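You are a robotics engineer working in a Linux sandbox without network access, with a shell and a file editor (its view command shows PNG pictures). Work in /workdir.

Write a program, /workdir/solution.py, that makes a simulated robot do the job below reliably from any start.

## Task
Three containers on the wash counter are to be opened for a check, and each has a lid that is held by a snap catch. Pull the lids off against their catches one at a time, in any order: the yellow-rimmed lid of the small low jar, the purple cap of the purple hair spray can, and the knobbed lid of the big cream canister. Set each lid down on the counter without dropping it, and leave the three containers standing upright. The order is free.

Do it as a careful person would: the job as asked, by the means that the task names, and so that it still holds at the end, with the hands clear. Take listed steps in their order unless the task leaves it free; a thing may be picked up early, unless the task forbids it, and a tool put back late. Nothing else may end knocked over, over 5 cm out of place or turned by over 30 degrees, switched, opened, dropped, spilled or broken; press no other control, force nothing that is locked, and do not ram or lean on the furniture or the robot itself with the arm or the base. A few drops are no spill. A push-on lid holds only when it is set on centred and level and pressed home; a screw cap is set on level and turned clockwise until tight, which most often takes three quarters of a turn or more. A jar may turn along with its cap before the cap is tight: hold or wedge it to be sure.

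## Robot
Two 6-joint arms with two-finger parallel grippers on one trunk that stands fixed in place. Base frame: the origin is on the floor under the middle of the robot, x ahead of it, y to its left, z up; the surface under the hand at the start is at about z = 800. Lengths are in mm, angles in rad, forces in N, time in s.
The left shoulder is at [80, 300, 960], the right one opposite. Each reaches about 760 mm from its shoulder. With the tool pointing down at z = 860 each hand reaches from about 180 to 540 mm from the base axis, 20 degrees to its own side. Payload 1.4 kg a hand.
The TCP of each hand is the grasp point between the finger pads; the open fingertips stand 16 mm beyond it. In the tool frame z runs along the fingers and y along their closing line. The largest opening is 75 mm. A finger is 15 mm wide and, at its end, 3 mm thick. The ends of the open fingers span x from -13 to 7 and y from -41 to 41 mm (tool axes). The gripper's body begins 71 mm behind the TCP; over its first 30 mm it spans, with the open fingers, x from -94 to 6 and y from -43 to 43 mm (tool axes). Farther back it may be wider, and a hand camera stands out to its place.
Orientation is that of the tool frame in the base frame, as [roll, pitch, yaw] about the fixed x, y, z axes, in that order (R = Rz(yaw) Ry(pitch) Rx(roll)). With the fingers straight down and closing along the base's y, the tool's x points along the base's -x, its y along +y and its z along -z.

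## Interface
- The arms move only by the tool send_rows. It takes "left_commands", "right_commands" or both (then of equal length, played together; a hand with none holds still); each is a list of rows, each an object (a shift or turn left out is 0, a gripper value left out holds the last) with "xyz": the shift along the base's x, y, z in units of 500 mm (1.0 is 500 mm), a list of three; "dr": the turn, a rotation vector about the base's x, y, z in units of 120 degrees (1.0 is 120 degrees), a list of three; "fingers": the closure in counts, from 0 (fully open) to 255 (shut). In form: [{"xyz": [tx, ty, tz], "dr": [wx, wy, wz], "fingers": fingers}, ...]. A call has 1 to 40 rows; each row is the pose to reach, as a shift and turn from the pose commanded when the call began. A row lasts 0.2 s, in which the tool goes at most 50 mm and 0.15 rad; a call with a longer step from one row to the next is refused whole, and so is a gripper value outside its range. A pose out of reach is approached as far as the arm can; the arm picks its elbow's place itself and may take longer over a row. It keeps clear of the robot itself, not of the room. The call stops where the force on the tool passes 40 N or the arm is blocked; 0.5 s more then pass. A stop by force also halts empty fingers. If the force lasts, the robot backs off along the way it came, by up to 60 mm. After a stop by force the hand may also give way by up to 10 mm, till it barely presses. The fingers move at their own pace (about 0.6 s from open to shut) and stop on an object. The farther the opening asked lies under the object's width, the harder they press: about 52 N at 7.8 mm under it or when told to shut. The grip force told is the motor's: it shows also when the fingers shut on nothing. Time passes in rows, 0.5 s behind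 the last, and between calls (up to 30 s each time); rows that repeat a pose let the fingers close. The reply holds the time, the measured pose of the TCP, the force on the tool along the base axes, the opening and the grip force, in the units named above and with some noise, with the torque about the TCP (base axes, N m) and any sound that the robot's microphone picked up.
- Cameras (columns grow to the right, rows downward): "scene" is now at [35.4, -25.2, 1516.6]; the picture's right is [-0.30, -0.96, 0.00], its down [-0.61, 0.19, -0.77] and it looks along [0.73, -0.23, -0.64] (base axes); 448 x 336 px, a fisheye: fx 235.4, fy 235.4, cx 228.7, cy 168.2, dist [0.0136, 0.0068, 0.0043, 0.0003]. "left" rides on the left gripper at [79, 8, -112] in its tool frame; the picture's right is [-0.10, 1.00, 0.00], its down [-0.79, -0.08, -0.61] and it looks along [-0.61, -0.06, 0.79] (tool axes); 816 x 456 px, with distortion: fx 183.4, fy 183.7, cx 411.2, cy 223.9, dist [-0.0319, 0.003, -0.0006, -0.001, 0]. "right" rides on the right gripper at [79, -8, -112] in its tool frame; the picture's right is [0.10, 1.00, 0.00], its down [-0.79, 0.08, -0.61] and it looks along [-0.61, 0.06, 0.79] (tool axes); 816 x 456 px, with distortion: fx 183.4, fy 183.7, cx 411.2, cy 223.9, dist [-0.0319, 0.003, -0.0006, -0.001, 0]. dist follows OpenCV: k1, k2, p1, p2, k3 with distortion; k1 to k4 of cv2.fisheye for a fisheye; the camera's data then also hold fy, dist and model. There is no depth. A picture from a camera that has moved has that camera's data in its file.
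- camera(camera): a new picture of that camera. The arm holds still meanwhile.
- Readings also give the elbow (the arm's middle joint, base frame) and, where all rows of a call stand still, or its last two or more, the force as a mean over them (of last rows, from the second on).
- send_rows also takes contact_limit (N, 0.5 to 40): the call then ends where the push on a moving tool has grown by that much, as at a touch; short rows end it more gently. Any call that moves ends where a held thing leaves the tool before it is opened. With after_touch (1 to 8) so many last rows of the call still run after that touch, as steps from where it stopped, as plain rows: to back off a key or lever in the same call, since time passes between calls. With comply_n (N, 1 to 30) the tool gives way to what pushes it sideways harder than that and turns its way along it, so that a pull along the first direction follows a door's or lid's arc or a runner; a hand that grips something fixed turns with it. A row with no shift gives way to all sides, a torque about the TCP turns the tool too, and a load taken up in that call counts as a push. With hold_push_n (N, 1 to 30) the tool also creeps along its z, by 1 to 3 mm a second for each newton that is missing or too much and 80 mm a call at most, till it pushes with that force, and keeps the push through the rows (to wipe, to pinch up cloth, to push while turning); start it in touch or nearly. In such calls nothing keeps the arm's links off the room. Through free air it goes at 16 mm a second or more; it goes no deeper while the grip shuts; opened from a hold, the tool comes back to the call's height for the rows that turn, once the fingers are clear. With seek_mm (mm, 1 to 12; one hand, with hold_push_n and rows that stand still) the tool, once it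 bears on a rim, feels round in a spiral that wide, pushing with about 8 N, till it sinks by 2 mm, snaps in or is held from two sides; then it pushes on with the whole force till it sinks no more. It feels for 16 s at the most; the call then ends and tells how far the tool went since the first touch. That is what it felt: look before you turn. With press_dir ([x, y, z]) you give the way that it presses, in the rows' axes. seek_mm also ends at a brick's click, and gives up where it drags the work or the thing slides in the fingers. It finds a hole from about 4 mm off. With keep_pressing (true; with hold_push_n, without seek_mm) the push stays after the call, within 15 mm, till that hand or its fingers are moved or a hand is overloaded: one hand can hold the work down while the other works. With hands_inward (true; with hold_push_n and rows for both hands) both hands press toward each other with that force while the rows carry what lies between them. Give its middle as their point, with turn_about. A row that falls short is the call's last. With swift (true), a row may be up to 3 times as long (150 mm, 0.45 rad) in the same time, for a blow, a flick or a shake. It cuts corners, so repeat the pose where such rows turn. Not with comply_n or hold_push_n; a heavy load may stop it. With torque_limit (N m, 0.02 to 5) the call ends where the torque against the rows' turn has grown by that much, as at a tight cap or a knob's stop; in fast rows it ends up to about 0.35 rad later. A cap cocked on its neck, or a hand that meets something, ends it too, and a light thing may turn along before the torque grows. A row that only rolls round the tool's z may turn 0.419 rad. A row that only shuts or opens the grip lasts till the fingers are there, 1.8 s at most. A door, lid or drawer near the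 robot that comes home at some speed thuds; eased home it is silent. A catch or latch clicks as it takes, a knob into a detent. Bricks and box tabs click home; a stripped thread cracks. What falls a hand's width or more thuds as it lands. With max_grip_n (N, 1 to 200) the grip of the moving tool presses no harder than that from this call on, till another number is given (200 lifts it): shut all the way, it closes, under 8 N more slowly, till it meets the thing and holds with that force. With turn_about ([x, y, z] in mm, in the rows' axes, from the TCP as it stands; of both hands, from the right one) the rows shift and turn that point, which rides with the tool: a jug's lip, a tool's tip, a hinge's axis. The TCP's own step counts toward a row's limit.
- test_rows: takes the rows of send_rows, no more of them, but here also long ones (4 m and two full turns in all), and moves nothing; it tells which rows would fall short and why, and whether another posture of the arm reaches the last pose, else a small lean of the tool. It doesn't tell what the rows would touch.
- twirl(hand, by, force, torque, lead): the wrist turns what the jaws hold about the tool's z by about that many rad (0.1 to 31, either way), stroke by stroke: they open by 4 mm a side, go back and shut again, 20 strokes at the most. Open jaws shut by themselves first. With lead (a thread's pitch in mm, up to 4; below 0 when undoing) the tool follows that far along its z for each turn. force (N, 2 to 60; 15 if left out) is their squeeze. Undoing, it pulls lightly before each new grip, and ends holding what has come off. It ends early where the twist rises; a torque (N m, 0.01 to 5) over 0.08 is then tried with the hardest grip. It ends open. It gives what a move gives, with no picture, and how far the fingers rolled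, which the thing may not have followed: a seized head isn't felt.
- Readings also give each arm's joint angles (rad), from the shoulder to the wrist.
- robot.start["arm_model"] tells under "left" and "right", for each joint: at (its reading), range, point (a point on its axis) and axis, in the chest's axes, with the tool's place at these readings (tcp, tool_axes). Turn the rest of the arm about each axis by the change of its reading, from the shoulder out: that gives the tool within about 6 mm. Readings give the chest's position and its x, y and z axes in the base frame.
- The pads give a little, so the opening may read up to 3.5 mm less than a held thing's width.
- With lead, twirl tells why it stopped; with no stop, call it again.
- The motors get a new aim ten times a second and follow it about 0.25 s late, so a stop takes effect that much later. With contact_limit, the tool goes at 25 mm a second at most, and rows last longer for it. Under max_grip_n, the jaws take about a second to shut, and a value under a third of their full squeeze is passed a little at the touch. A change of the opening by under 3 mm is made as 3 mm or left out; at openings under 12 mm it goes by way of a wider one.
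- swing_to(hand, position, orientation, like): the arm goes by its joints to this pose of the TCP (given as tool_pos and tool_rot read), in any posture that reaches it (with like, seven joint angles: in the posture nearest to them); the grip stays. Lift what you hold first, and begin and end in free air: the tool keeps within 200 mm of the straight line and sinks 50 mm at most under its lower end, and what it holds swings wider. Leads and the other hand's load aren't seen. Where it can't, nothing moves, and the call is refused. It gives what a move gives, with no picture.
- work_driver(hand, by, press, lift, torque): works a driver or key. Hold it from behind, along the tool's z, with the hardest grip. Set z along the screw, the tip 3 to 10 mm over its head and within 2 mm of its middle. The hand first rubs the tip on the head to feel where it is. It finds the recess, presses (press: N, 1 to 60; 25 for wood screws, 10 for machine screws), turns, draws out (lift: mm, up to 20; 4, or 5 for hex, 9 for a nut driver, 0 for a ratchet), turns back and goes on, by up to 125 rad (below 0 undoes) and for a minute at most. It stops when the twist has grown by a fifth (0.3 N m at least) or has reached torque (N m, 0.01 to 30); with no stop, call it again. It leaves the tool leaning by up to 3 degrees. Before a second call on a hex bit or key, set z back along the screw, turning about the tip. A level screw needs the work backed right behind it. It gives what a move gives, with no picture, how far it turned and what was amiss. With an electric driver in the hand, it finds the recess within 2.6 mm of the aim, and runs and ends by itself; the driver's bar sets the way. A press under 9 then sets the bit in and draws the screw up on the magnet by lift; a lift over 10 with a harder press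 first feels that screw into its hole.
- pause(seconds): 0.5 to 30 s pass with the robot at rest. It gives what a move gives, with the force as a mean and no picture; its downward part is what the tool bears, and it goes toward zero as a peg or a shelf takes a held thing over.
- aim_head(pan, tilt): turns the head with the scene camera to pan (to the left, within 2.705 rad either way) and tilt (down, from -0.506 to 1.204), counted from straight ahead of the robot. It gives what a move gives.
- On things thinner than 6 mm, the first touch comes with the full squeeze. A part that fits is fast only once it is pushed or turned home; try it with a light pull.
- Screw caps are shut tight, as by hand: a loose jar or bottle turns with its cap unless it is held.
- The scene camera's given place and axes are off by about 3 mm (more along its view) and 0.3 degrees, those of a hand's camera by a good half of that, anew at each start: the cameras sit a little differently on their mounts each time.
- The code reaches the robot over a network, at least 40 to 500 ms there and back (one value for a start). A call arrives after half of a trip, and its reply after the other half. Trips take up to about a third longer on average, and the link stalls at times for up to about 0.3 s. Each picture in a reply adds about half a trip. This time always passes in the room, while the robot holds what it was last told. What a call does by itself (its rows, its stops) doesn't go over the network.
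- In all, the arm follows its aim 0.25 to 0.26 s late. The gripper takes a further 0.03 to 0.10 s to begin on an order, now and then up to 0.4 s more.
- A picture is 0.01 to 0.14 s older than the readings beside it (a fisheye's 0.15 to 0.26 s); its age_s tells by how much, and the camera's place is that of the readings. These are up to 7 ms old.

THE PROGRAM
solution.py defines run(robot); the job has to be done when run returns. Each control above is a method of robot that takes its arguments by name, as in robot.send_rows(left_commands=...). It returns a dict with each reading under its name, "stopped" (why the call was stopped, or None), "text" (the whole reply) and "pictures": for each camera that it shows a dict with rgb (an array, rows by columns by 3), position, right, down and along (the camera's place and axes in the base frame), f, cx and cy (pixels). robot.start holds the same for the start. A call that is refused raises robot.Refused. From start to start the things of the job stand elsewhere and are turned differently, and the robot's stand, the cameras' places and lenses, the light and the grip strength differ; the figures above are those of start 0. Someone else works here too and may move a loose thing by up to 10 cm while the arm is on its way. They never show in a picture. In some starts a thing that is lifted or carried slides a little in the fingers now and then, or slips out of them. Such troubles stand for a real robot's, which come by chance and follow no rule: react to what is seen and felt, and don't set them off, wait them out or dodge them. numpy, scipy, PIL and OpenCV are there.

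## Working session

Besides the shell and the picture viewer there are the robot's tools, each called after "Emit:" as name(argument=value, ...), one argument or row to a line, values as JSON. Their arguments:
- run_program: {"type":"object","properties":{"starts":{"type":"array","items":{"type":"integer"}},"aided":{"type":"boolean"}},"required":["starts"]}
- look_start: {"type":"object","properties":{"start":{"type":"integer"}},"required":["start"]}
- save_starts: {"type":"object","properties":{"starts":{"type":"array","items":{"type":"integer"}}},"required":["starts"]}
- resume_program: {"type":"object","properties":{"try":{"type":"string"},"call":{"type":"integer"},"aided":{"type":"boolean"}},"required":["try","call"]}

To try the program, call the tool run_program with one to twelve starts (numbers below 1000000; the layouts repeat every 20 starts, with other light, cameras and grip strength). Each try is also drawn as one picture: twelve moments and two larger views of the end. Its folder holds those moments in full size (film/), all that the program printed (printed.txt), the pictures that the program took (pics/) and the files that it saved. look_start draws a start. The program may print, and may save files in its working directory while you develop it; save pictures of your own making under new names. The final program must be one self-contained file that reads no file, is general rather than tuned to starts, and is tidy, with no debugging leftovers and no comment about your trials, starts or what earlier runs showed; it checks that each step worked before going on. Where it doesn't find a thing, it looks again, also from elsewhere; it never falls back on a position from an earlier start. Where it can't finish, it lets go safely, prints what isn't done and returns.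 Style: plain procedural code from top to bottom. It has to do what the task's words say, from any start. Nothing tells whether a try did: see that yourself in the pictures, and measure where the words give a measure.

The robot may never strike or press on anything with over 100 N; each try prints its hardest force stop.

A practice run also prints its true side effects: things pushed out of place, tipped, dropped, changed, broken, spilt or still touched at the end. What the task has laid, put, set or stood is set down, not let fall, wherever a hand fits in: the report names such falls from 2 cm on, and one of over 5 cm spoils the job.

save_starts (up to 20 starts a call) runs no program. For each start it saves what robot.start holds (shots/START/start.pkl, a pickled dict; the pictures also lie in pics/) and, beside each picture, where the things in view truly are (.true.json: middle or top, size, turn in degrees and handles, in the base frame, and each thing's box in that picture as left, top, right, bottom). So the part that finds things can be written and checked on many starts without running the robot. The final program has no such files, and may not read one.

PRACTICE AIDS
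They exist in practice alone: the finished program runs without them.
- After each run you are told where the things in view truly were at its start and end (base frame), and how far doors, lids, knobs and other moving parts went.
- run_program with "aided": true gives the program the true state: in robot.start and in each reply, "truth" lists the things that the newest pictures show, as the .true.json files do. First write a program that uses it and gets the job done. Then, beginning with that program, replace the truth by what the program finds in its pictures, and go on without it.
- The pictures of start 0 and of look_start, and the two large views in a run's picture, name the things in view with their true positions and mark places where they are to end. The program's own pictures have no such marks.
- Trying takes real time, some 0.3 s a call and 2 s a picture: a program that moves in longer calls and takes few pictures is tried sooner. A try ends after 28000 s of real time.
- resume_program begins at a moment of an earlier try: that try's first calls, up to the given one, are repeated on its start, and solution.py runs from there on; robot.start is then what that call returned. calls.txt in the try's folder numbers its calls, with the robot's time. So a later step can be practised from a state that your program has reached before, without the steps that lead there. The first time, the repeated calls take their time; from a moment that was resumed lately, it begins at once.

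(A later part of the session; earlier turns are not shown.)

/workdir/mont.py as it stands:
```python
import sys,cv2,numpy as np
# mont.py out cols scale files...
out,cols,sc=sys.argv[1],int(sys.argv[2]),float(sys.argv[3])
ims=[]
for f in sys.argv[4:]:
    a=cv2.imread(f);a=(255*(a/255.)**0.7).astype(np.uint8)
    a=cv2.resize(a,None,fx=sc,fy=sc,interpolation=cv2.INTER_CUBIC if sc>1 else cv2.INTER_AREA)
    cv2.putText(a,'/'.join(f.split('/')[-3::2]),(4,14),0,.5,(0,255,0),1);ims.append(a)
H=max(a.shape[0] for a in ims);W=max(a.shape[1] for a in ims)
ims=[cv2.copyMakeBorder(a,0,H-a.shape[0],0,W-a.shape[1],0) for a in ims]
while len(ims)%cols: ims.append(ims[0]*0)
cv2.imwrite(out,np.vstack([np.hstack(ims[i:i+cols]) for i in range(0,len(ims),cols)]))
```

View /workdir/runs/013_start4/film.png

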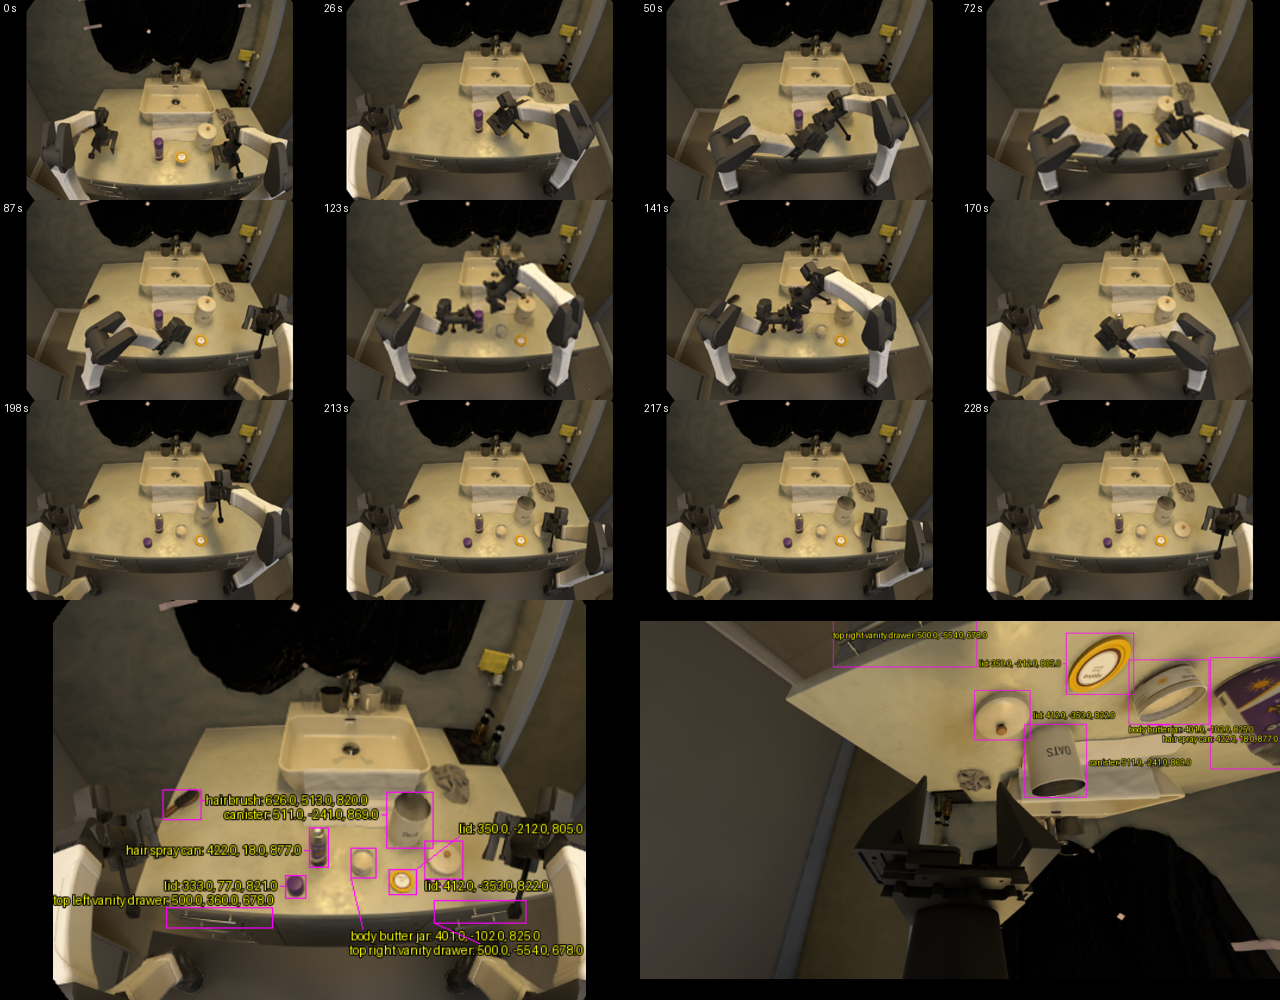

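Emit:
run_program(
  starts=[2,13,0,1,9,17],
  aided=true,
)

```text
start 2: the program ran to its end; ended at 62 s after 43 calls; force stops 0; side effects: body butter jar was pushed out of place; body butter jar is still touched; body butter jar/cap is still touched; picture: runs/014_start2/film.png
truly, at the start (base frame, mm): body butter jar middle [400.0, -100.0, 825.0], turned -90.0 degrees; hair spray can middle [483.0, 157.0, 877.0], turned -46.0 degrees; canister middle [507.0, -242.0, 869.0], turned -91.0 degrees; lid middle [483.0, 157.0, 944.0], turned -46.0 degrees; lid middle [504.0, -240.0, 945.0], turned -91.0 degrees; lid middle [400.0, -100.0, 848.0], turned -90.0 degrees; top left vanity drawer middle [500.0, 360.0, 678.0], slid to 0.0 (shut 0.0, open 465.0); hairbrush middle [626.0, 513.0, 820.0], turned -42.0 degrees; second left vanity drawer middle [500.0, 360.0, 547.0], slid to 0.0 (shut 0.0, open 465.0); top right vanity drawer middle [500.0, -554.0, 678.0], slid to 0.0 (shut 0.0, open 465.0); towel middle [647.0, -115.0, 841.0], its own corners [[541.0, 67.0, 806.0], [534.0, -292.0, 814.0], [756.0, -295.0, 834.0], [756.0, 70.0, 832.0]], 45% lying open
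truly, at the end (base frame, mm): body butter jar middle [421.0, -74.0, 836.0], turned -88.0 degrees; hair spray can middle [483.0, 157.0, 877.0], turned -46.0 degrees; canister middle [507.0, -242.0, 869.0], turned -91.0 degrees; lid middle [430.0, -65.0, 856.0], turned -88.0 degrees; lid middle [504.0, -240.0, 945.0], turned -91.0 degrees; towel middle [647.0, -115.0, 841.0], its own corners [[541.0, 67.0, 806.0], [534.0, -292.0, 814.0], [756.0, -295.0, 834.0], [756.0, 70.0, 832.0]], 45% lying open; lid middle [483.0, 157.0, 944.0], turned -46.0 degrees
truly, parts that move: top left vanity drawer slides from 0 (shut) to 465 (open) mm: 0 at the start, 0 to 0 on the way, 0 at the end; second left vanity drawer slides from 0 (shut) to 465 (open) mm: 0 at the start, 0 to 0 on the way, 0 at the end; top right vanity drawer slides from 0 (shut) to 465 (open) mm: 0 at the start, 0 to 0 on the way, 0 at the end
v.py", line 49, in harness
    try: prog.run(spy)
         ~~~~~~~~^^^^^
  File "/workdir/prog.py", line 845, in run
    step(robot)
    ~~~~^^^^^^^
  File "/workdir/prog.py", line 813, in open_jar
    take(robot, holder, SHAPES['jar']['body_width'])
    ~~~~^^^^^^^^^^^^^^^^^^^^^^^^^^^^^^^^^^^^^^^^^^^^
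  File "/workdir/prog.py", line 694, in take
    raise Setback(f'the {hand} fingers closed to {gap:.0f} mm instead of {width} mm')
prog.Setback: the right fingers closed to 56 mm instead of 64 mm

start 13: the program ran to its end; ended at 148 s after 110 calls; force stops 0; side effects: hair spray is still touched; hair spray/cap is still touched; picture: runs/014_start13/film.png
truly, at the start (base frame, mm): body butter jar middle [500.0, -50.0, 825.0], turned -90.0 degrees; hair spray can middle [526.0, 202.0, 877.0], turned -59.0 degrees; canister middle [607.0, -192.0, 869.0], turned -91.0 degrees; lid middle [526.0, 202.0, 944.0], turned -59.0 degrees; lid middle [604.0, -190.0, 945.0], turned -91.0 degrees; lid middle [500.0, -50.0, 848.0], turned -90.0 degrees; top left vanity drawer middle [600.0, 410.0, 678.0], slid to 0.0 (shut 0.0, open 465.0); top right vanity drawer middle [600.0, -504.0, 678.0], slid to 0.0 (shut 0.0, open 465.0); second left vanity drawer middle [600.0, 410.0, 547.0], slid to 0.0 (shut 0.0, open 465.0); towel middle [747.0, -65.0, 841.0], its own corners [[641.0, 117.0, 806.0], [634.0, -242.0, 814.0], [856.0, -245.0, 834.0], [856.0, 120.0, 832.0]], 45% lying open; hairbrush middle [726.0, 563.0, 820.0], turned -42.0 degrees; second right vanity drawer middle [600.0, -504.0, 547.0], slid to 0.0 (shut 0.0, open 465.0)
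truly, at the end (base frame, mm): body butter jar middle [501.0, -46.0, 825.0], turned -90.0 degrees; hair spray can middle [527.0, 204.0, 877.0], turned -59.0 degrees; canister middle [607.0, -192.0, 869.0], turned -91.0 degrees; lid middle [527.0, 204.0, 944.0], turned -59.0 degrees; lid middle [448.0, 56.0, 805.0], turned -70.0 degrees; top left vanity drawer middle [600.0, 410.0, 678.0], slid to 0.0 (shut 0.0, open 465.0); towel middle [747.0, -65.0, 841.0], its own corners [[641.0, 117.0, 806.0], [634.0, -242.0, 814.0], [856.0, -245.0, 834.0], [856.0, 120.0, 832.0]], 45% lying open; lid middle [604.0, -190.0, 945.0], turned -91.0 degrees; second left vanity drawer middle [600.0, 410.0, 547.0], slid to 0.0 (shut 0.0, open 465.0); hairbrush middle [726.0, 563.0, 820.0], turned -42.0 degrees
truly, parts that move: top left vanity drawer slides from 0 (shut) to 465 (open) mm: 0 at the start, 0 to 0 on the way, 0 at the end; top right vanity drawer slides from 0 (shut) to 465 (open) mm: 0 at the start, 0 to 0 on the way, 0 at the end; second left vanity drawer slides from 0 (shut) to 465 (open) mm: 0 at the start, 0 to 0 on the way, 0 at the end; second right vanity drawer slides from 0 (shut) to 465 (open) mm: 0 at the start, 0 to 0 on the way, 0 at the end
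e "/workdir/prog.py", line 794, in open_can
    pull_off(robot, 'can', cap, puller, holder)
    ~~~~~~~~^^^^^^^^^^^^^^^^^^^^^^^^^^^^^^^^^^^
  File "/workdir/prog.py", line 704, in pull_off
    said = play(robot, {hand: [rest[hand] + (force - less) * lead[hand] for less in (1.3, 0.7, 0, 0)] for hand in rest})
  File "/workdir/prog.py", line 392, in play
    raise Setback(reply['stopped'])
prog.Setback: stopped in row 4 (right hand): the arm was blocked; the commanded pose is now the measured one

start 0: the program ran to its end; ended at 253 s after 181 calls; force stops 0; side effects: none; picture: runs/014_start0/film.png
truly, at the start (base frame, mm): body butter jar middle [450.0, -50.0, 825.0], turned -90.0 degrees; hair spray can middle [477.0, 119.0, 877.0], turned -12.0 degrees; canister middle [557.0, -192.0, 869.0], turned -91.0 degrees; lid middle [554.0, -190.0, 945.0], turned -91.0 degrees; lid middle [477.0, 119.0, 944.0], turned -12.0 degrees; lid middle [450.0, -50.0, 848.0], turned -90.0 degrees; top left vanity drawer middle [550.0, 410.0, 678.0], slid to 0.0 (shut 0.0, open 465.0); top right vanity drawer middle [550.0, -504.0, 678.0], slid to 0.0 (shut 0.0, open 465.0); towel middle [697.0, -65.0, 841.0], its own corners [[591.0, 117.0, 806.0], [584.0, -242.0, 814.0], [806.0, -245.0, 834.0], [806.0, 120.0, 832.0]], 45% lying open; second left vanity drawer middle [550.0, 410.0, 547.0], slid to 0.0 (shut 0.0, open 465.0); hairbrush middle [676.0, 563.0, 820.0], turned -42.0 degrees; cleaning cloth middle [785.0, -432.0, 815.0], its own corners [[728.0, -424.0, 822.0], [812.0, -446.0, 834.0], [846.0, -363.0, 804.0], [765.0, -357.0, 813.0]], 41% lying open; second right vanity drawer middle [550.0, -504.0, 547.0], slid to 0.0 (shut 0.0, open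 465.0)
truly, at the end (base frame, mm): body butter jar middle [458.0, -47.0, 825.0], turned -88.0 degrees; hair spray can middle [475.0, 118.0, 877.0], turned -12.0 degrees; canister middle [561.0, -191.0, 869.0], turned -91.0 degrees; lid middle [417.0, 334.0, 805.0], turned -31.0 degrees; lid middle [497.0, -354.0, 822.0], turned -106.0 degrees; lid middle [394.0, 88.0, 821.0], turned -52.0 degrees; top left vanity drawer middle [550.0, 410.0, 678.0], slid to 0.0 (shut 0.0, open 465.0); top right vanity drawer middle [550.0, -504.0, 678.0], slid to 0.0 (shut 0.0, open 465.0)
truly, parts that move: top left vanity drawer slides from 0 (shut) to 465 (open) mm: 0 at the start, 0 to 0 on the way, 0 at the end; top right vanity drawer slides from 0 (shut) to 465 (open) mm: 0 at the start, 0 to 0 on the way, 0 at the end; second left vanity drawer slides from 0 (shut) to 465 (open) mm: 0 at the start, 0 to 0 on the way, 0 at the end; second right vanity drawer slides from 0 (shut) to 465 (open) mm: 0 at the start, 0 to 0 on the way, 0 at the end; third left vanity drawer slides from 0 (shut) to 465 (open) mm: 0 at the start, 0 to 0 on the way, 0 at the end; pop-up plug slides from 0 (shut) to 11 (open) mm: -0 at the start, -0 to -0 on the way, -0 at the end

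start 1: the program ran to its end; ended at 41 s after 30 calls; force stops 0; side effects: body butter jar was pushed out of place; body butter jar/cap is still touched; picture: runs/014_start1/film.png
truly, at the start (base frame, mm): body butter jar middle [550.0, -150.0, 825.0], turned -90.0 degrees; hair spray can middle [601.0, 91.0, 877.0], turned 62.0 degrees; canister middle [657.0, -292.0, 869.0], turned -91.0 degrees; lid middle [550.0, -150.0, 848.0], turned -90.0 degrees; lid middle [654.0, -290.0, 945.0], turned -91.0 degrees; lid middle [601.0, 91.0, 944.0], turned 62.0 degrees; top left vanity drawer middle [650.0, 310.0, 678.0], slid to 0.0 (shut 0.0, open 465.0); hairbrush middle [776.0, 463.0, 820.0], turned -42.0 degrees; second left vanity drawer middle [650.0, 310.0, 547.0], slid to 0.0 (shut 0.0, open 465.0); towel middle [797.0, -165.0, 841.0], its own corners [[691.0, 17.0, 806.0], [684.0, -342.0, 814.0], [906.0, -345.0, 834.0], [906.0, 20.0, 832.0]], 45% lying open; top right vanity drawer middle [650.0, -604.0, 678.0], slid to 0.0 (shut 0.0, open 465.0)
truly, at the end (base frame, mm): body butter jar middle [500.0, -127.0, 843.0], turned -93.0 degrees; hair spray can middle [601.0, 91.0, 877.0], turned 62.0 degrees; canister middle [657.0, -292.0, 869.0], turned -91.0 degrees; lid middle [506.0, -139.0, 862.0], turned -93.0 degrees; lid middle [601.0, 91.0, 944.0], turned 62.0 degrees; lid middle [654.0, -290.0, 945.0], turned -91.0 degrees; towel middle [797.0, -165.0, 841.0], its own corners [[691.0, 17.0, 806.0], [684.0, -342.0, 814.0], [906.0, -345.0, 834.0], [906.0, 20.0, 832.0]], 45% lying open; top left vanity drawer middle [650.0, 310.0, 678.0], slid to 0.0 (shut 0.0, open 465.0)
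truly, parts that move: top left vanity drawer slides from 0 (shut) to 465 (open) mm: 0 at the start, 0 to 0 on the way, 0 at the end; second left vanity drawer slides from 0 (shut) to 465 (open) mm: 0 at the start, 0 to 0 on the way, 0 at the end; top right vanity drawer slides from 0 (shut) to 465 (open) mm: 0 at the start, 0 to 0 on the way, 0 at the end
r/dev.py", line 49, in harness
    try: prog.run(spy)
         ~~~~~~~~^^^^^
  File "/workdir/prog.py", line 845, in run
    step(robot)
    ~~~~^^^^^^^
  File "/workdir/prog.py", line 812, in open_jar
    jar = close_in(robot, holder, 'jar', tool(puller) @ held, hold['way'], doubt=(4, 4, 4, 0.03, 0.03))
  File "/workdir/prog.py", line 683, in close_in
    raise Setback('the ' + hand + ' camera does not find the lid of the ' + name)
prog.Setback: the left camera does not find the lid of the jar

start 9: the program ran to its end; ended at 40 s after 23 calls; force stops 0; side effects: body butter jar was pushed out of place; body butter jar/cap is still touched; picture: runs/014_start9/film.png
truly, at the start (base frame, mm): body butter jar middle [400.0, 0.0, 825.0], turned -90.0 degrees; hair spray can middle [460.0, 251.0, 877.0], turned 117.0 degrees; canister middle [507.0, -142.0, 869.0], turned -91.0 degrees; lid middle [460.0, 251.0, 944.0], turned 117.0 degrees; lid middle [504.0, -140.0, 945.0], turned -91.0 degrees; top right vanity drawer middle [500.0, -454.0, 678.0], slid to 0.0 (shut 0.0, open 465.0); lid middle [400.0, 0.0, 848.0], turned -90.0 degrees; top left vanity drawer middle [500.0, 460.0, 678.0], slid to 0.0 (shut 0.0, open 465.0); cleaning cloth middle [735.0, -382.0, 815.0], its own corners [[678.0, -374.0, 822.0], [762.0, -396.0, 834.0], [796.0, -313.0, 804.0], [715.0, -307.0,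 813.0]], 41% lying open; towel middle [647.0, -15.0, 841.0], its own corners [[541.0, 167.0, 806.0], [534.0, -192.0, 814.0], [756.0, -195.0, 834.0], [756.0, 170.0, 832.0]], 45% lying open; second right vanity drawer middle [500.0, -454.0, 547.0], slid to 0.0 (shut 0.0, open 465.0); second left vanity drawer middle [500.0, 460.0, 547.0], slid to 0.0 (shut 0.0, open 465.0)
truly, at the end (base frame, mm): body butter jar middle [411.0, 21.0, 836.0], turned -86.0 degrees; hair spray can middle [460.0, 251.0, 877.0], turned 117.0 degrees; canister middle [507.0, -142.0, 869.0], turned -91.0 degrees; lid middle [420.0, 31.0, 856.0], turned -86.0 degrees; lid middle [504.0, -140.0, 945.0], turned -91.0 degrees; towel middle [647.0, -15.0, 841.0], its own corners [[541.0, 167.0, 806.0], [534.0, -192.0, 814.0], [756.0, -195.0, 834.0], [756.0, 170.0, 832.0]], 45% lying open; lid middle [460.0, 251.0, 944.0], turned 117.0 degrees
truly, parts that move: top right vanity drawer slides from 0 (shut) to 465 (open) mm: 0 at the start, 0 to 0 on the way, 0 at the end; top left vanity drawer slides from 0 (shut) to 465 (open) mm: 0 at the start, 0 to 0 on the way, 0 at the end; second right vanity drawer slides from 0 (shut) to 465 (open) mm: 0 at the start, 0 to 0 on the way, 0 at the end; second left vanity drawer slides from 0 (shut) to 465 (open) mm: 0 at the start, 0 to 0 on the way, 0 at the end
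/dev.py", line 49, in harness
    try: prog.run(spy)
         ~~~~~~~~^^^^^
  File "/workdir/prog.py", line 845, in run
    step(robot)
    ~~~~^^^^^^^
  File "/workdir/prog.py", line 812, in open_jar
    jar = close_in(robot, holder, 'jar', tool(puller) @ held, hold['way'], doubt=(4, 4, 4, 0.03, 0.03))
  File "/workdir/prog.py", line 683, in close_in
    raise Setback('the ' + hand + ' camera does not find the lid of the ' + name)
prog.Setback: the right camera does not find the lid of the jar

start 17: the program ran to its end; ended at 53 s after 31 calls; force stops 0; side effects: body butter jar was pushed out of place; body butter jar/cap is still touched; picture: runs/014_start17/film.png
truly, at the start (base frame, mm): body butter jar middle [500.0, 0.0, 825.0], turned -90.0 degrees; hair spray can middle [551.0, 224.0, 877.0], turned 102.0 degrees; canister middle [607.0, -142.0, 869.0], turned -91.0 degrees; lid middle [551.0, 224.0, 944.0], turned 102.0 degrees; lid middle [604.0, -140.0, 945.0], turned -91.0 degrees; lid middle [500.0, 0.0, 848.0], turned -90.0 degrees; top right vanity drawer middle [600.0, -454.0, 678.0], slid to 0.0 (shut 0.0, open 465.0); top left vanity drawer middle [600.0, 460.0, 678.0], slid to 0.0 (shut 0.0, open 465.0); second right vanity drawer middle [600.0, -454.0, 547.0], slid to 0.0 (shut 0.0, open 465.0); second left vanity drawer middle [600.0, 460.0, 547.0], slid to 0.0 (shut 0.0, open 465.0)
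truly, at the end (base frame, mm): body butter jar middle [515.0, 16.0, 845.0], turned -87.0 degrees; hair spray can middle [551.0, 224.0, 877.0], turned 102.0 degrees; canister middle [607.0, -142.0, 869.0], turned -91.0 degrees; lid middle [525.0, 26.0, 864.0], turned -87.0 degrees; lid middle [604.0, -140.0, 945.0], turned -91.0 degrees; lid middle [551.0, 224.0, 944.0], turned 102.0 degrees; towel middle [747.0, -15.0, 841.0], its own corners [[641.0, 167.0, 806.0], [634.0, -192.0, 814.0], [856.0, -195.0, 834.0], [856.0, 170.0, 832.0]], 45% lying open
truly, parts that move: top right vanity drawer slides from 0 (shut) to 465 (open) mm: 0 at the start, 0 to 0 on the way, 0 at the end; top left vanity drawer slides from 0 (shut) to 465 (open) mm: 0 at the start, 0 to 0 on the way, 0 at the end; second right vanity drawer slides from 0 (shut) to 465 (open) mm: 0 at the start, 0 to 0 on the way, 0 at the end; second left vanity drawer slides from 0 (shut) to 465 (open) mm: 0 at the start, 0 to 0 on the way, 0 at the end
/dev.py", line 49, in harness
    try: prog.run(spy)
         ~~~~~~~~^^^^^
  File "/workdir/prog.py", line 845, in run
    step(robot)
    ~~~~^^^^^^^
  File "/workdir/prog.py", line 812, in open_jar
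    jar = close_in(robot, holder, 'jar', tool(puller) @ held, hold['way'], doubt=(4, 4, 4, 0.03, 0.03))
  File "/workdir/prog.py", line 683, in close_in
    raise Setback('the ' + hand + ' camera does not find the lid of the ' + name)
prog.Setback: the right camera does not find the lid of the jar
```

```bash
cd /workdir; for s in 2 1 9 17 13; do echo == $s; grep -v -e survey -e '^  File' -e '^    [a-z~^]' -e Traceback -e '^$' runs/014_start$s/trace.txt | cut -c1-170; done; python3 mont.py a.png 5 0.85 runs/013_start4/fit_02*.png runs/014_start2/fit_0[23]*.png runs/014_start1/fit_02*.png runs/014_start9/fit_02*.png runs/014_start17/fit_0[23]*.png runs/014_start13/fit_0[23]*.png runs/014_start0/fit_0[23]*.png
```

```text
== 2
[7] plan jar right 50 (0, 0) pull -40 25 apart 13 room 67 52 
[9] look left jar [ 3.   9.2 -8.1] [0.4 1.6] share 1.00 surprise 1.1 
[14] settled left 0.6 
[15] look left jar [2.8 0.8 1.7] [ 0.1 -0.7] share 0.96 surprise 0.8 
[23] settled left 5.5 
[25] take left 69.8  ~ jar [403, -101, 825] 0° rim [403, -101, 848] 0°
[30] tipped [421.4 -77.5 860.7]  ~ jar [414, -82, 839] 34° rim [422, -72, 858] 34°
[32] look right jar [4.6 9.9 6.4] [-1.9 -5.2] share 0.41 surprise 1.9 
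[35] settled right 1.3 
[36] look right jar [-3.8 -1.3 -0.5] [-4.   0.8] share 0.43 surprise 2.1 
[41] settled right 1.0 
[43] take right 55.5  ~ jar [421, -74, 836] 34° rim [430, -64, 856] 34°
         ~~~~~~~~^^^^^
prog.Setback: the right fingers closed to 56 mm instead of 64 mm
== 1
[7] plan jar left -70 (-60, 40) pull 35 18 apart 12 room 73 32 
[9] look right jar [-3.9  6.1  5.9] [ 2.4 -2.2] share 1.00 surprise 2.5 
[10] settled right 0.9 
[11] look right jar [-1.1  0.5 -1.3] [ 0.5 -0.5] share 0.94 surprise 0.8 
[17] settled right 0.6 
[19] take right 69.9  ~ jar [548, -149, 826] 0° rim [548, -149, 849] 0°
[28] tipped [ 502.1 -144.   860.7]  ~ jar [500, -127, 842] 35° rim [506, -139, 862] 35°
[30] look left jar [-5.  -7.6 20.2] [-0.6 -2.4] share 0.34 surprise 1.3 
         ~~~~~~~~^^^^^
prog.Setback: the left camera does not find the lid of the jar
== 9
[7] plan jar right 50 (0, 0) pull -40 25 apart 13 room 67 52 
[9] look left jar [-3.6 -4.6 -9.5] [-0.5  1.7] share 1.00 surprise 1.1 
[11] settled left 0.9 
[12] look left jar [4.5 1.2 1.9] [ 0.  -0.7] share 0.97 surprise 1.0 
[14] settled left 0.6 
[16] take left 70.5  ~ jar [400, 0, 825] 0° rim [400, 0, 848] 0°
[21] tipped [423.4  31.5 860.7]  ~ jar [411, 20, 837] 34° rim [420, 30, 856] 34°
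[23] look right jar [ -0.9  -4.8 -17.4] [0.4 3.8] share 0.34 surprise 1.5 
         ~~~~~~~~^^^^^
prog.Setback: the right camera does not find the lid of the jar
== 17
[7] plan jar right 50 (0, 0) pull -25 32 apart 11 room 68 46 
[9] look left jar [  4.2 -25.8  18.8] [-4.4 -3.7] share 0.99 surprise 2.5 
[15] settled left 0.3 
[16] look left jar [ 0.8 -1.2 -1. ] [-0.2 -1. ] share 1.00 surprise 0.9 
[20] settled left 0.4 
[22] take left 71.0  ~ jar [500, -2, 825] 0° rim [500, -2, 848] 0°
[29] tipped [518.4  32.5 860.7]  ~ jar [515, 16, 845] 36° rim [525, 26, 864] 36°
[31] look right jar [ 5.2  7.3 22. ] [ 2.1 -0.9] share 0.34 surprise 1.3 
         ~~~~~~~~^^^^^
prog.Setback: the right camera does not find the lid of the jar
== 13
[7] plan jar right 60 (0, 0) pull -30 25 apart 13 room 59 53 
[9] look left jar [-2.5  1.  -2.9] [-0.2  1. ] share 1.00 surprise 0.4 
[12] settled left 0.8 
[13] look left jar [2.7 1.7 1.1] [-0.1 -0.9] share 0.97 surprise 0.9 
[21] settled left 1.9 
[23] take left 70.8  ~ jar [501, -51, 825] 0° rim [501, -51, 848] 0°
[28] tipped [519.7 -23.1 860.7]  ~ jar [510, -32, 842] 35° rim [517, -20, 861] 35°
[30] look right jar [-6.1  4.8  1.9] [ 1.3 -0.1] share 0.41 surprise 0.8 
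[31] settled right 0.7 
[32] look right jar [-1.  -3.  -1.3] [-1.3 -0.1] share 0.36 surprise 0.8 
[33] settled right 1.4 
[35] take right 60.9  ~ jar [510, -31, 841] 35° rim [517, -20, 861] 35°
   # 37 54.0 send_rows ['heard: pop']
[38] pull 2 rise 6.0  ~ jar [508, -32, 836] 35° rim [525, -21, 866] 35°
[40] popped  ~ jar [508, -32, 836] 35° rim [525, -21, 866] 35°
[40] spot [450.  55.] 
[44] down -4 sank 3.2 held back 5.6  ~ jar [508, -32, 836] 35° rim [448, 55, 817] 1°
[46] down 0 sank 3.2 held back 6.4  ~ jar [508, -32, 836] 35° rim [449, 55, 814] 1°
[48] down 4 sank 1.2 held back 9.2  ~ jar [508, -32, 836] 35° rim [449, 55, 813] 1°
[50] down 8 sank 0.4 held back 12.8  ~ jar [508, -32, 836] 35° rim [449, 55, 813] 1°
[59] home  ~ jar [509, -32, 836] 35° rim [448, 56, 805] 0°
[61] loose  ~ jar [509, -31, 836] 35° rim [448, 56, 805] 0°
[63] right 25  ~ jar [504, -41, 831] 16° rim [448, 56, 805] 0°
[65] right 15  ~ jar [503, -42, 831] 15° rim [448, 56, 805] 0°
[67] right 5  ~ jar [500, -47, 825] 1° rim [448, 56, 805] 0°
[69] right 0  ~ jar [501, -47, 825] 1° rim [448, 56, 805] 0°
[74] plan can right 25 pull -40 25 apart 8 room 42 113 
[76] look right can [ 4.9  1.6 -1.8] [1.1 0.8] share 0.88 surprise 1.2 
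[79] settled right 1.0 
[80] look right can [ 1.8 -0.3 -0.5] [0.1 0.1] share 0.72 surprise 0.4 
[82] settled right 1.1 
[84] take right 46.9  ~ can [526, 204, 877] 0° cap [525, 205, 944] 0°
[88] look left can [-2.3  0.8 -5.7] [0.6 1.6] share 0.62 surprise 1.6 
[96] settled left 5.2 
[97] look left can [ 2.5 -1.8 -0.9] [0.7 0.7] share 0.75 surprise 1.2 
[105] settled left 5.9 
[107] take left 46.9  ~ can [526, 204, 877] 0° cap [526, 204, 944] 0°
[109] pull 2 rise 0.4  ~ can [526, 204, 877] 0° cap [526, 204, 944] 0°
   # 110 147.7 send_rows ['stops so far: 1', 'stopped in row 4 (right hand): the arm was blocked; the commanded pose is now the measured one']
         ~~~~~~~~^^^^^
prog.Setback: stopped in row 4 (right hand): the arm was blocked; the commanded pose is now the measured one[ WARN:0@0.046] global loadsave.cpp:275 findDecoder imread_('runs/014_start1/fit_02*.png'): can't open/read file: check file path/integrity
Traceback (most recent call last):
  File "/workdir/mont.py", line 6, in <module>
    a=cv2.imread(f);a=(255*(a/255.)**0.7).astype(np.uint8)
                            ~^~~~~
TypeError: unsupported operand type(s) for /: 'NoneType' and 'float'
```

View /workdir/a.png

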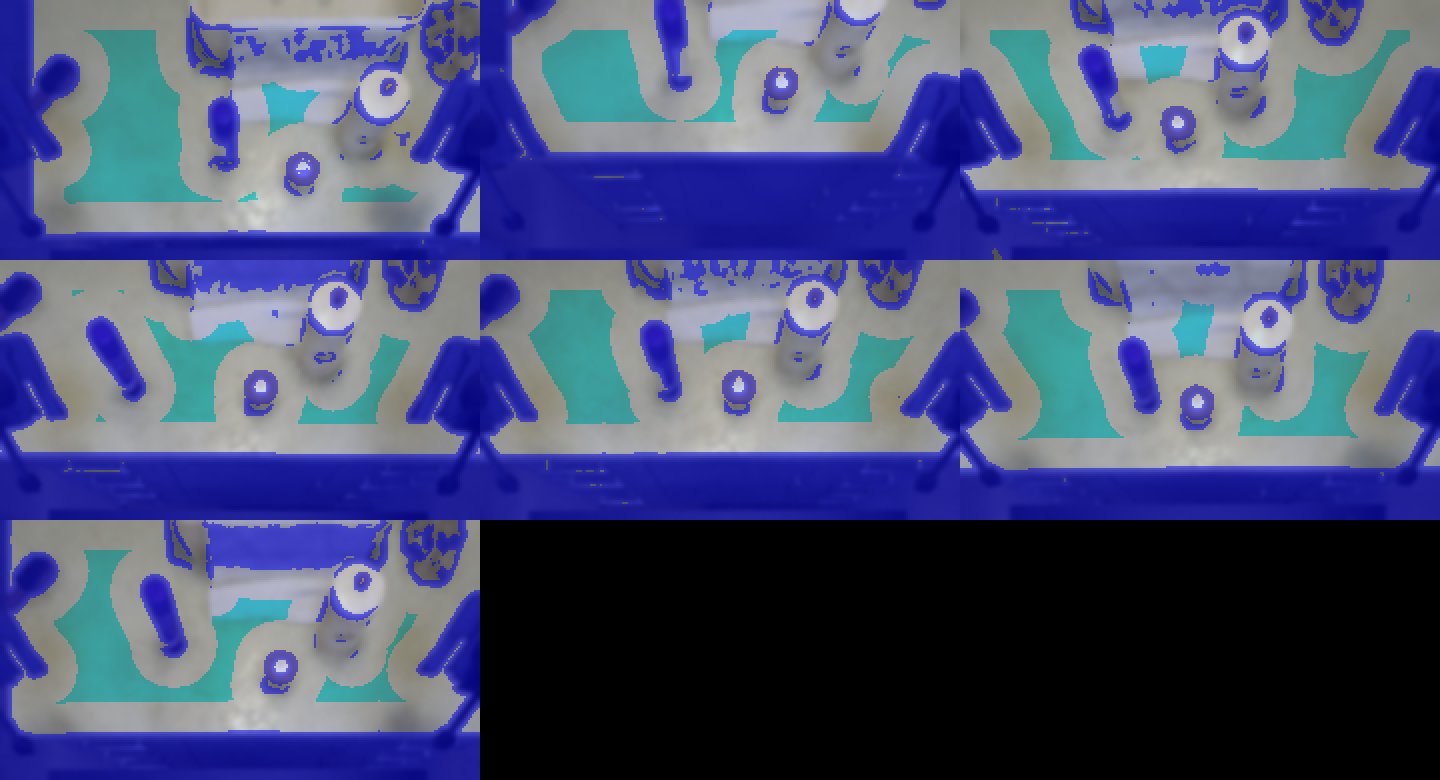

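```bash
cd /workdir; python3 mont.py a.png 5 0.95 $(ls runs/013_start4/fit_02*.png runs/014_start{2,1,9,17,13,0}/fit_0[23]*.png 2>/dev/null); ls runs/014_start2/pics | head -30
```

```text
000_left.json
000_left.png
000_right.json
000_right.png
000_scene.json
000_scene.png
002_scene.json
002_scene.png
008_scene.json
008_scene.png
011_left.json
011_left.png
018_left.json
018_left.png
030_scene.json
030_scene.png
036_scene.json
036_scene.png
038_right.json
038_right.png
043_right.json
043_right.png
052_scene.json
052_scene.png
```

View /workdir/a.png

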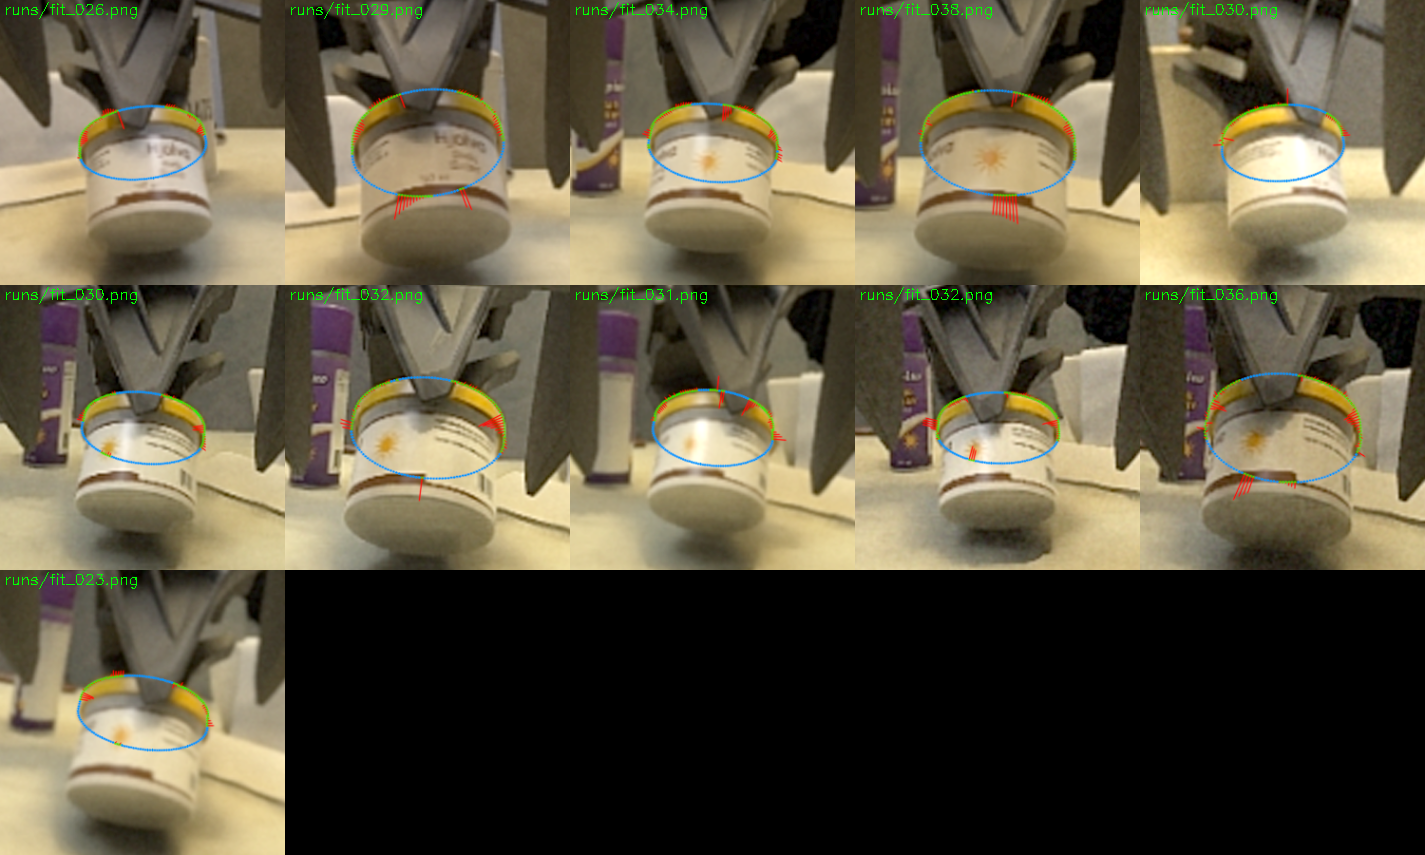

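```bash
cd /workdir; cat > lg.py <<'E'
import sys,pickle,numpy as np
np.set_printoptions(precision=1,suppress=True,linewidth=200)
L=pickle.load(open(sys.argv[1]+'/log.pkl','rb'));h=sys.argv[4]
for i in range(int(sys.argv[2]),min(len(L),int(sys.argv[3])+1)):
    n,kw,r=L[i]
    if h+'_tool_pos' not in r: continue
    c=kw.get(h+'_commands')
    s=f"cmd {500*np.array(c[-1]['xyz'])} {120*np.array(c[-1]['dr'])} n{len(c)}" if c else '-'
    print(i,r['t'],s,'pos',np.array(r[h+'_tool_pos']),np.degrees(r[h+'_tool_rot']),'F',np.array(r[h+'_force']),'q',np.degrees(r[h+'_joint angles']).round().astype(int),r[h+'_finger_gap'],r['stopped'] or '',[l[:100] for l in r['text'].split('\n') if l.strip() and not l.startswith(('t:','left_','right_','chest','head pan','left joints','right joints'))] or '')
E
python3 lg.py runs/014_start2 14 24 left; echo; python3 lg.py runs/014_start13 89 110 left; python3 lg.py runs/014_start13 104 110 right
```

```text
14 24.8 cmd [ 3.  -2.1  5.3] [-0.3 -0.8  0.1] n2 pos [379.5 -74.3 858.7] [-179.2   23.4  140.4] F [-0.7  0.8 -2.3] q [50 41  0 77 39 93  9] 75.0  
16 26.7 cmd [ 23.4 -14.3 -16.5] [ 1.4 -0.1 -0.2] n4 pos [400.2 -89.9 852.1] [179.9  23.8 139.9] F [-4.2  4.2 -1.2] q [49 47  0 68 41 94  8] 75.0  
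17 27.8 cmd [ 2.2 -1.9 -0.7] [-0.5  0.2 -0.1] n2 pos [404.5 -90.9 851.9] [180.   24.1 140. ] F [-4.   4.4  0.4] q [49 48  0 67 41 94  8] 75.0  
18 28.9 cmd [-5.3  3.8 -6.3] [0.7 1.  0.3] n2 pos [402.  -88.7 848.1] [-180.    23.5  140.2] F [ 0.9 -0.3  1.1] q [49 48  0 67 41 94  8] 75.0  
19 29.9 cmd [ 1.1 -2.6  3.4] [-0.4 -0.3 -0.2] n2 pos [401.8 -89.1 848.2] [-179.8   23.4  140.2] F [-5.3  4.9 -0.9] q [49 48  0 67 41 93  8] 75.0  
20 31.0 cmd [ 3.7 -3.9 12. ] [-1.2 -1.5 -0. ] n2 pos [405.4 -93.  853.8] [-179.7   24.5  140.2] F [-1.3  1.3 -0.3] q [49 48  0 66 41 94  8] 75.0  
21 32.1 cmd [-3.2  2.8 -3.9] [ 0.7  0.5 -0.1] n2 pos [403.5 -92.2 851.9] [-179.9   24.1  140. ] F [-4.8  4.8 -0.6] q [49 48  0 67 41 94  8] 75.0  
22 33.2 cmd [-0.4  1.  -0.4] [0.  0.1 0. ] n2 pos [403.9 -91.7 852.1] [-179.9   24.2  140.1] F [ 2.2 -2.5  0.5] q [49 48  0 67 41 94  8] 75.0  
23 34.3 cmd [-0.8  0.5 -0.6] [ 0.1  0.2 -0. ] n2 pos [401.3 -88.5 847.1] [180.   23.4 140.1] F [ 0.7 -1.3 -0.2] q [49 48  0 68 41 94  8] 75.0  
24 36.0 cmd [0. 0. 0.] [0. 0. 0.] n4 pos [401.4 -88.5 847.3] [-179.9   23.4  140.1] F [ 2.3 -2.8 -0.7] q [49 48  0 68 41 94  8] 69.8  

89 125.8 cmd [ 21.8 -18.5 -36.3] [0.9 1.3 0.2] n5 pos [504.9 222.9 977.1] [-179.8   23.6  140.5] F [-5.3  1.8 -0.3] q [  8  30   0  67  62  78 -29] 66.0  
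90 126.8 cmd [-5.3 -1.8 -3.8] [-0.3  1.3 -0.3] n2 pos [505.4 222.2 976.5] [-179.8   23.7  140.5] F [0.9 1.9 2.9] q [  8  30   0  67  62  78 -29] 66.0  
91 127.8 cmd [-4.5 -0.9 -3. ] [-0.2  1.  -0.2] n2 pos [506.3 221.6 975. ] [-179.9   24.   140.4] F [5.1 0.4 4.1] q [  8  30   0  68  61  78 -29] 65.8  
92 128.9 cmd [-4.3 -0.4 -1.1] [-0.1  1.  -0.1] n2 pos [506.1 221.7 974.9] [-179.9   24.   140.4] F [-0.7  1.8  0.3] q [  8  30   0  68  61  78 -29] 65.8  
93 129.9 cmd [-0.1 -1.1 -0.5] [-0.2  0.1 -0.1] n2 pos [506.1 221.6 974.9] [-179.9   24.   140.3] F [-0.4  1.4  1.5] q [  8  30   0  68  61  78 -29] 65.8  
94 131.0 cmd [-0.1 -1.  -0.5] [-0.2  0.1 -0.1] n2 pos [506.  221.5 974.9] [-179.9   24.   140.3] F [4.1 1.8 3.1] q [  8  30   0  68  61  78 -29] 65.8  
95 132.0 cmd [ 0.1 -0.9 -0.5] [-0.2  0.1 -0.1] n2 pos [506.1 221.4 974.8] [-179.8   24.   140.2] F [-0.6  1.7  1.4] q [  8  30   0  68  61  78 -29] 65.8  
96 133.1 cmd [-0.6 -0.5 -0.5] [-0.   0.1  0.1] n2 pos [506.  221.3 974.8] [-179.8   24.1  140.2] F [1.9 1.5 3.5] q [  8  30   0  68  61  78 -29] 65.8  
98 134.9 cmd [ 34.8 -13.5 -12.1] [ 2.1 -2.4  0.8] n4 pos [527.2 203.1 956.8] [179.9  23.  140.5] F [-5.2  2.8 -0.9] q [ 10  37   0  61  62  79 -27] 66.0  
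99 135.9 cmd [-3.4 -2.7 -4.5] [-0.2  1.4 -0.4] n2 pos [527.  202.6 956. ] [-179.8   22.5  140.6] F [-2.5  1.6  1.2] q [ 10  38   0  60  63  79 -27] 65.8  
100 136.9 cmd [-3.9 -1.6 -4.8] [-0.1  1.  -0.3] n2 pos [527.  202.3 955.8] [-179.8   22.5  140.5] F [-1.7  2.6  2.2] q [ 10  38   0  60  63  79 -27] 65.8  
101 138.0 cmd [-3.2 -1.4 -3.5] [-0.2  0.8 -0.2] n2 pos [527.2 202.  955.1] [-179.7   22.6  140.5] F [1.6 2.5 3.8] q [ 10  38   0  60  62  79 -27] 65.8  
102 139.0 cmd [-2.8 -1.2 -2.6] [-0.   0.7 -0.2] n2 pos [528.7 201.2 953.8] [-179.8   22.9  140.5] F [3.6 2.9 4.9] q [ 10  38   0  61  62  79 -27] 65.8  
103 140.1 cmd [-1.  -1.1 -0.8] [-0.1  0.2 -0.2] n2 pos [528.7 201.1 953.8] [-179.8   22.9  140.4] F [-0.4  3.7  3.4] q [ 10  38   0  60  62  79 -27] 65.8  
104 141.1 cmd [-0.3 -1.1  0.1] [-0.1  0.  -0.1] n2 pos [529.3 200.5 952.9] [-179.7   23.2  140.3] F [-2.4  3.2  3.6] q [ 10  38   0  61  61  79 -27] 65.8  
105 142.2 cmd [6.8 1.8 7.2] [ 1.  -1.8  0.3] n2 pos [529.6 200.9 953.8] [179.6  22.7 140.2] F [-4.5  4.   1.1] q [ 11  38   0  60  62  80 -27] 65.8  
106 143.8 cmd [0. 0. 0.] [0. 0. 0.] n4 pos [528.4 201.  952.1] [179.6  22.2 140. ] F [-2.6  3.8  1.9] q [ 11  38   0  60  62  80 -27] 46.9  
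108 145.5 cmd [ 4.3 -1.5  7.8] [-0.5 -1.7 -0.1] n4 pos [528.6 200.9 952.5] [179.6  22.2 140. ] F [-0.6  3.5 -0.3] q [ 11  38   0  60  62  80 -27] 46.9  
110 147.7 cmd [ 4.2 -1.4  8. ] [-0.5 -1.7 -0.1] n4 pos [529.3 201.7 952.9] [179.4  22.1 140. ] F [ 0.2  0.4 -0.7] q [ 11  38   0  60  62  80 -27] 46.9 stopped in row 4 (right hand): the arm was blocked; the commanded pose is now the measured one ['stops so far: 1', 'stopped in row 4 (right hand): the arm was blocked; the commanded pose is now the measured one']
104 141.1 - pos [519.1 198.1 880.6] [ 175.    76.5 -158.7] F [-3.8 -3.9  4.3] q [ 53  58   0  74 -27 116   8] 46.9  
105 142.2 - pos [519.2 198.1 880.6] [ 175.    76.5 -158.7] F [-2.5 -3.9  4.6] q [ 53  58   0  74 -27 116   8] 46.9  
106 143.8 - pos [519.2 198.  880.6] [ 175.1   76.5 -158.7] F [-3.9 -3.3  3.8] q [ 53  58   0  74 -27 116   8] 46.9  
108 145.5 cmd [ -7.4  -8.  -22.9] [-3.1  2.5  0.3] n4 pos [518.8 198.1 879.8] [ 175.3   76.4 -158.4] F [-0.8  0.   6.8] q [ 53  58   0  74 -27 116   8] 46.9  
110 147.7 cmd [ -8.   -8.9 -22.2] [-3.1  2.5  0.3] n4 pos [519.6 198.3 883.4] [ 173.6   77.  -160.3] F [ 0.2 -0.6  1.2] q [ 53  58   0  74 -27 116   8] 46.9 stopped in row 4 (right hand): the arm was blocked; the commanded pose is now the measured one ['stops so far: 1', 'stopped in row 4 (right hand): the arm was blocked; the commanded pose is now the measured one']
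```

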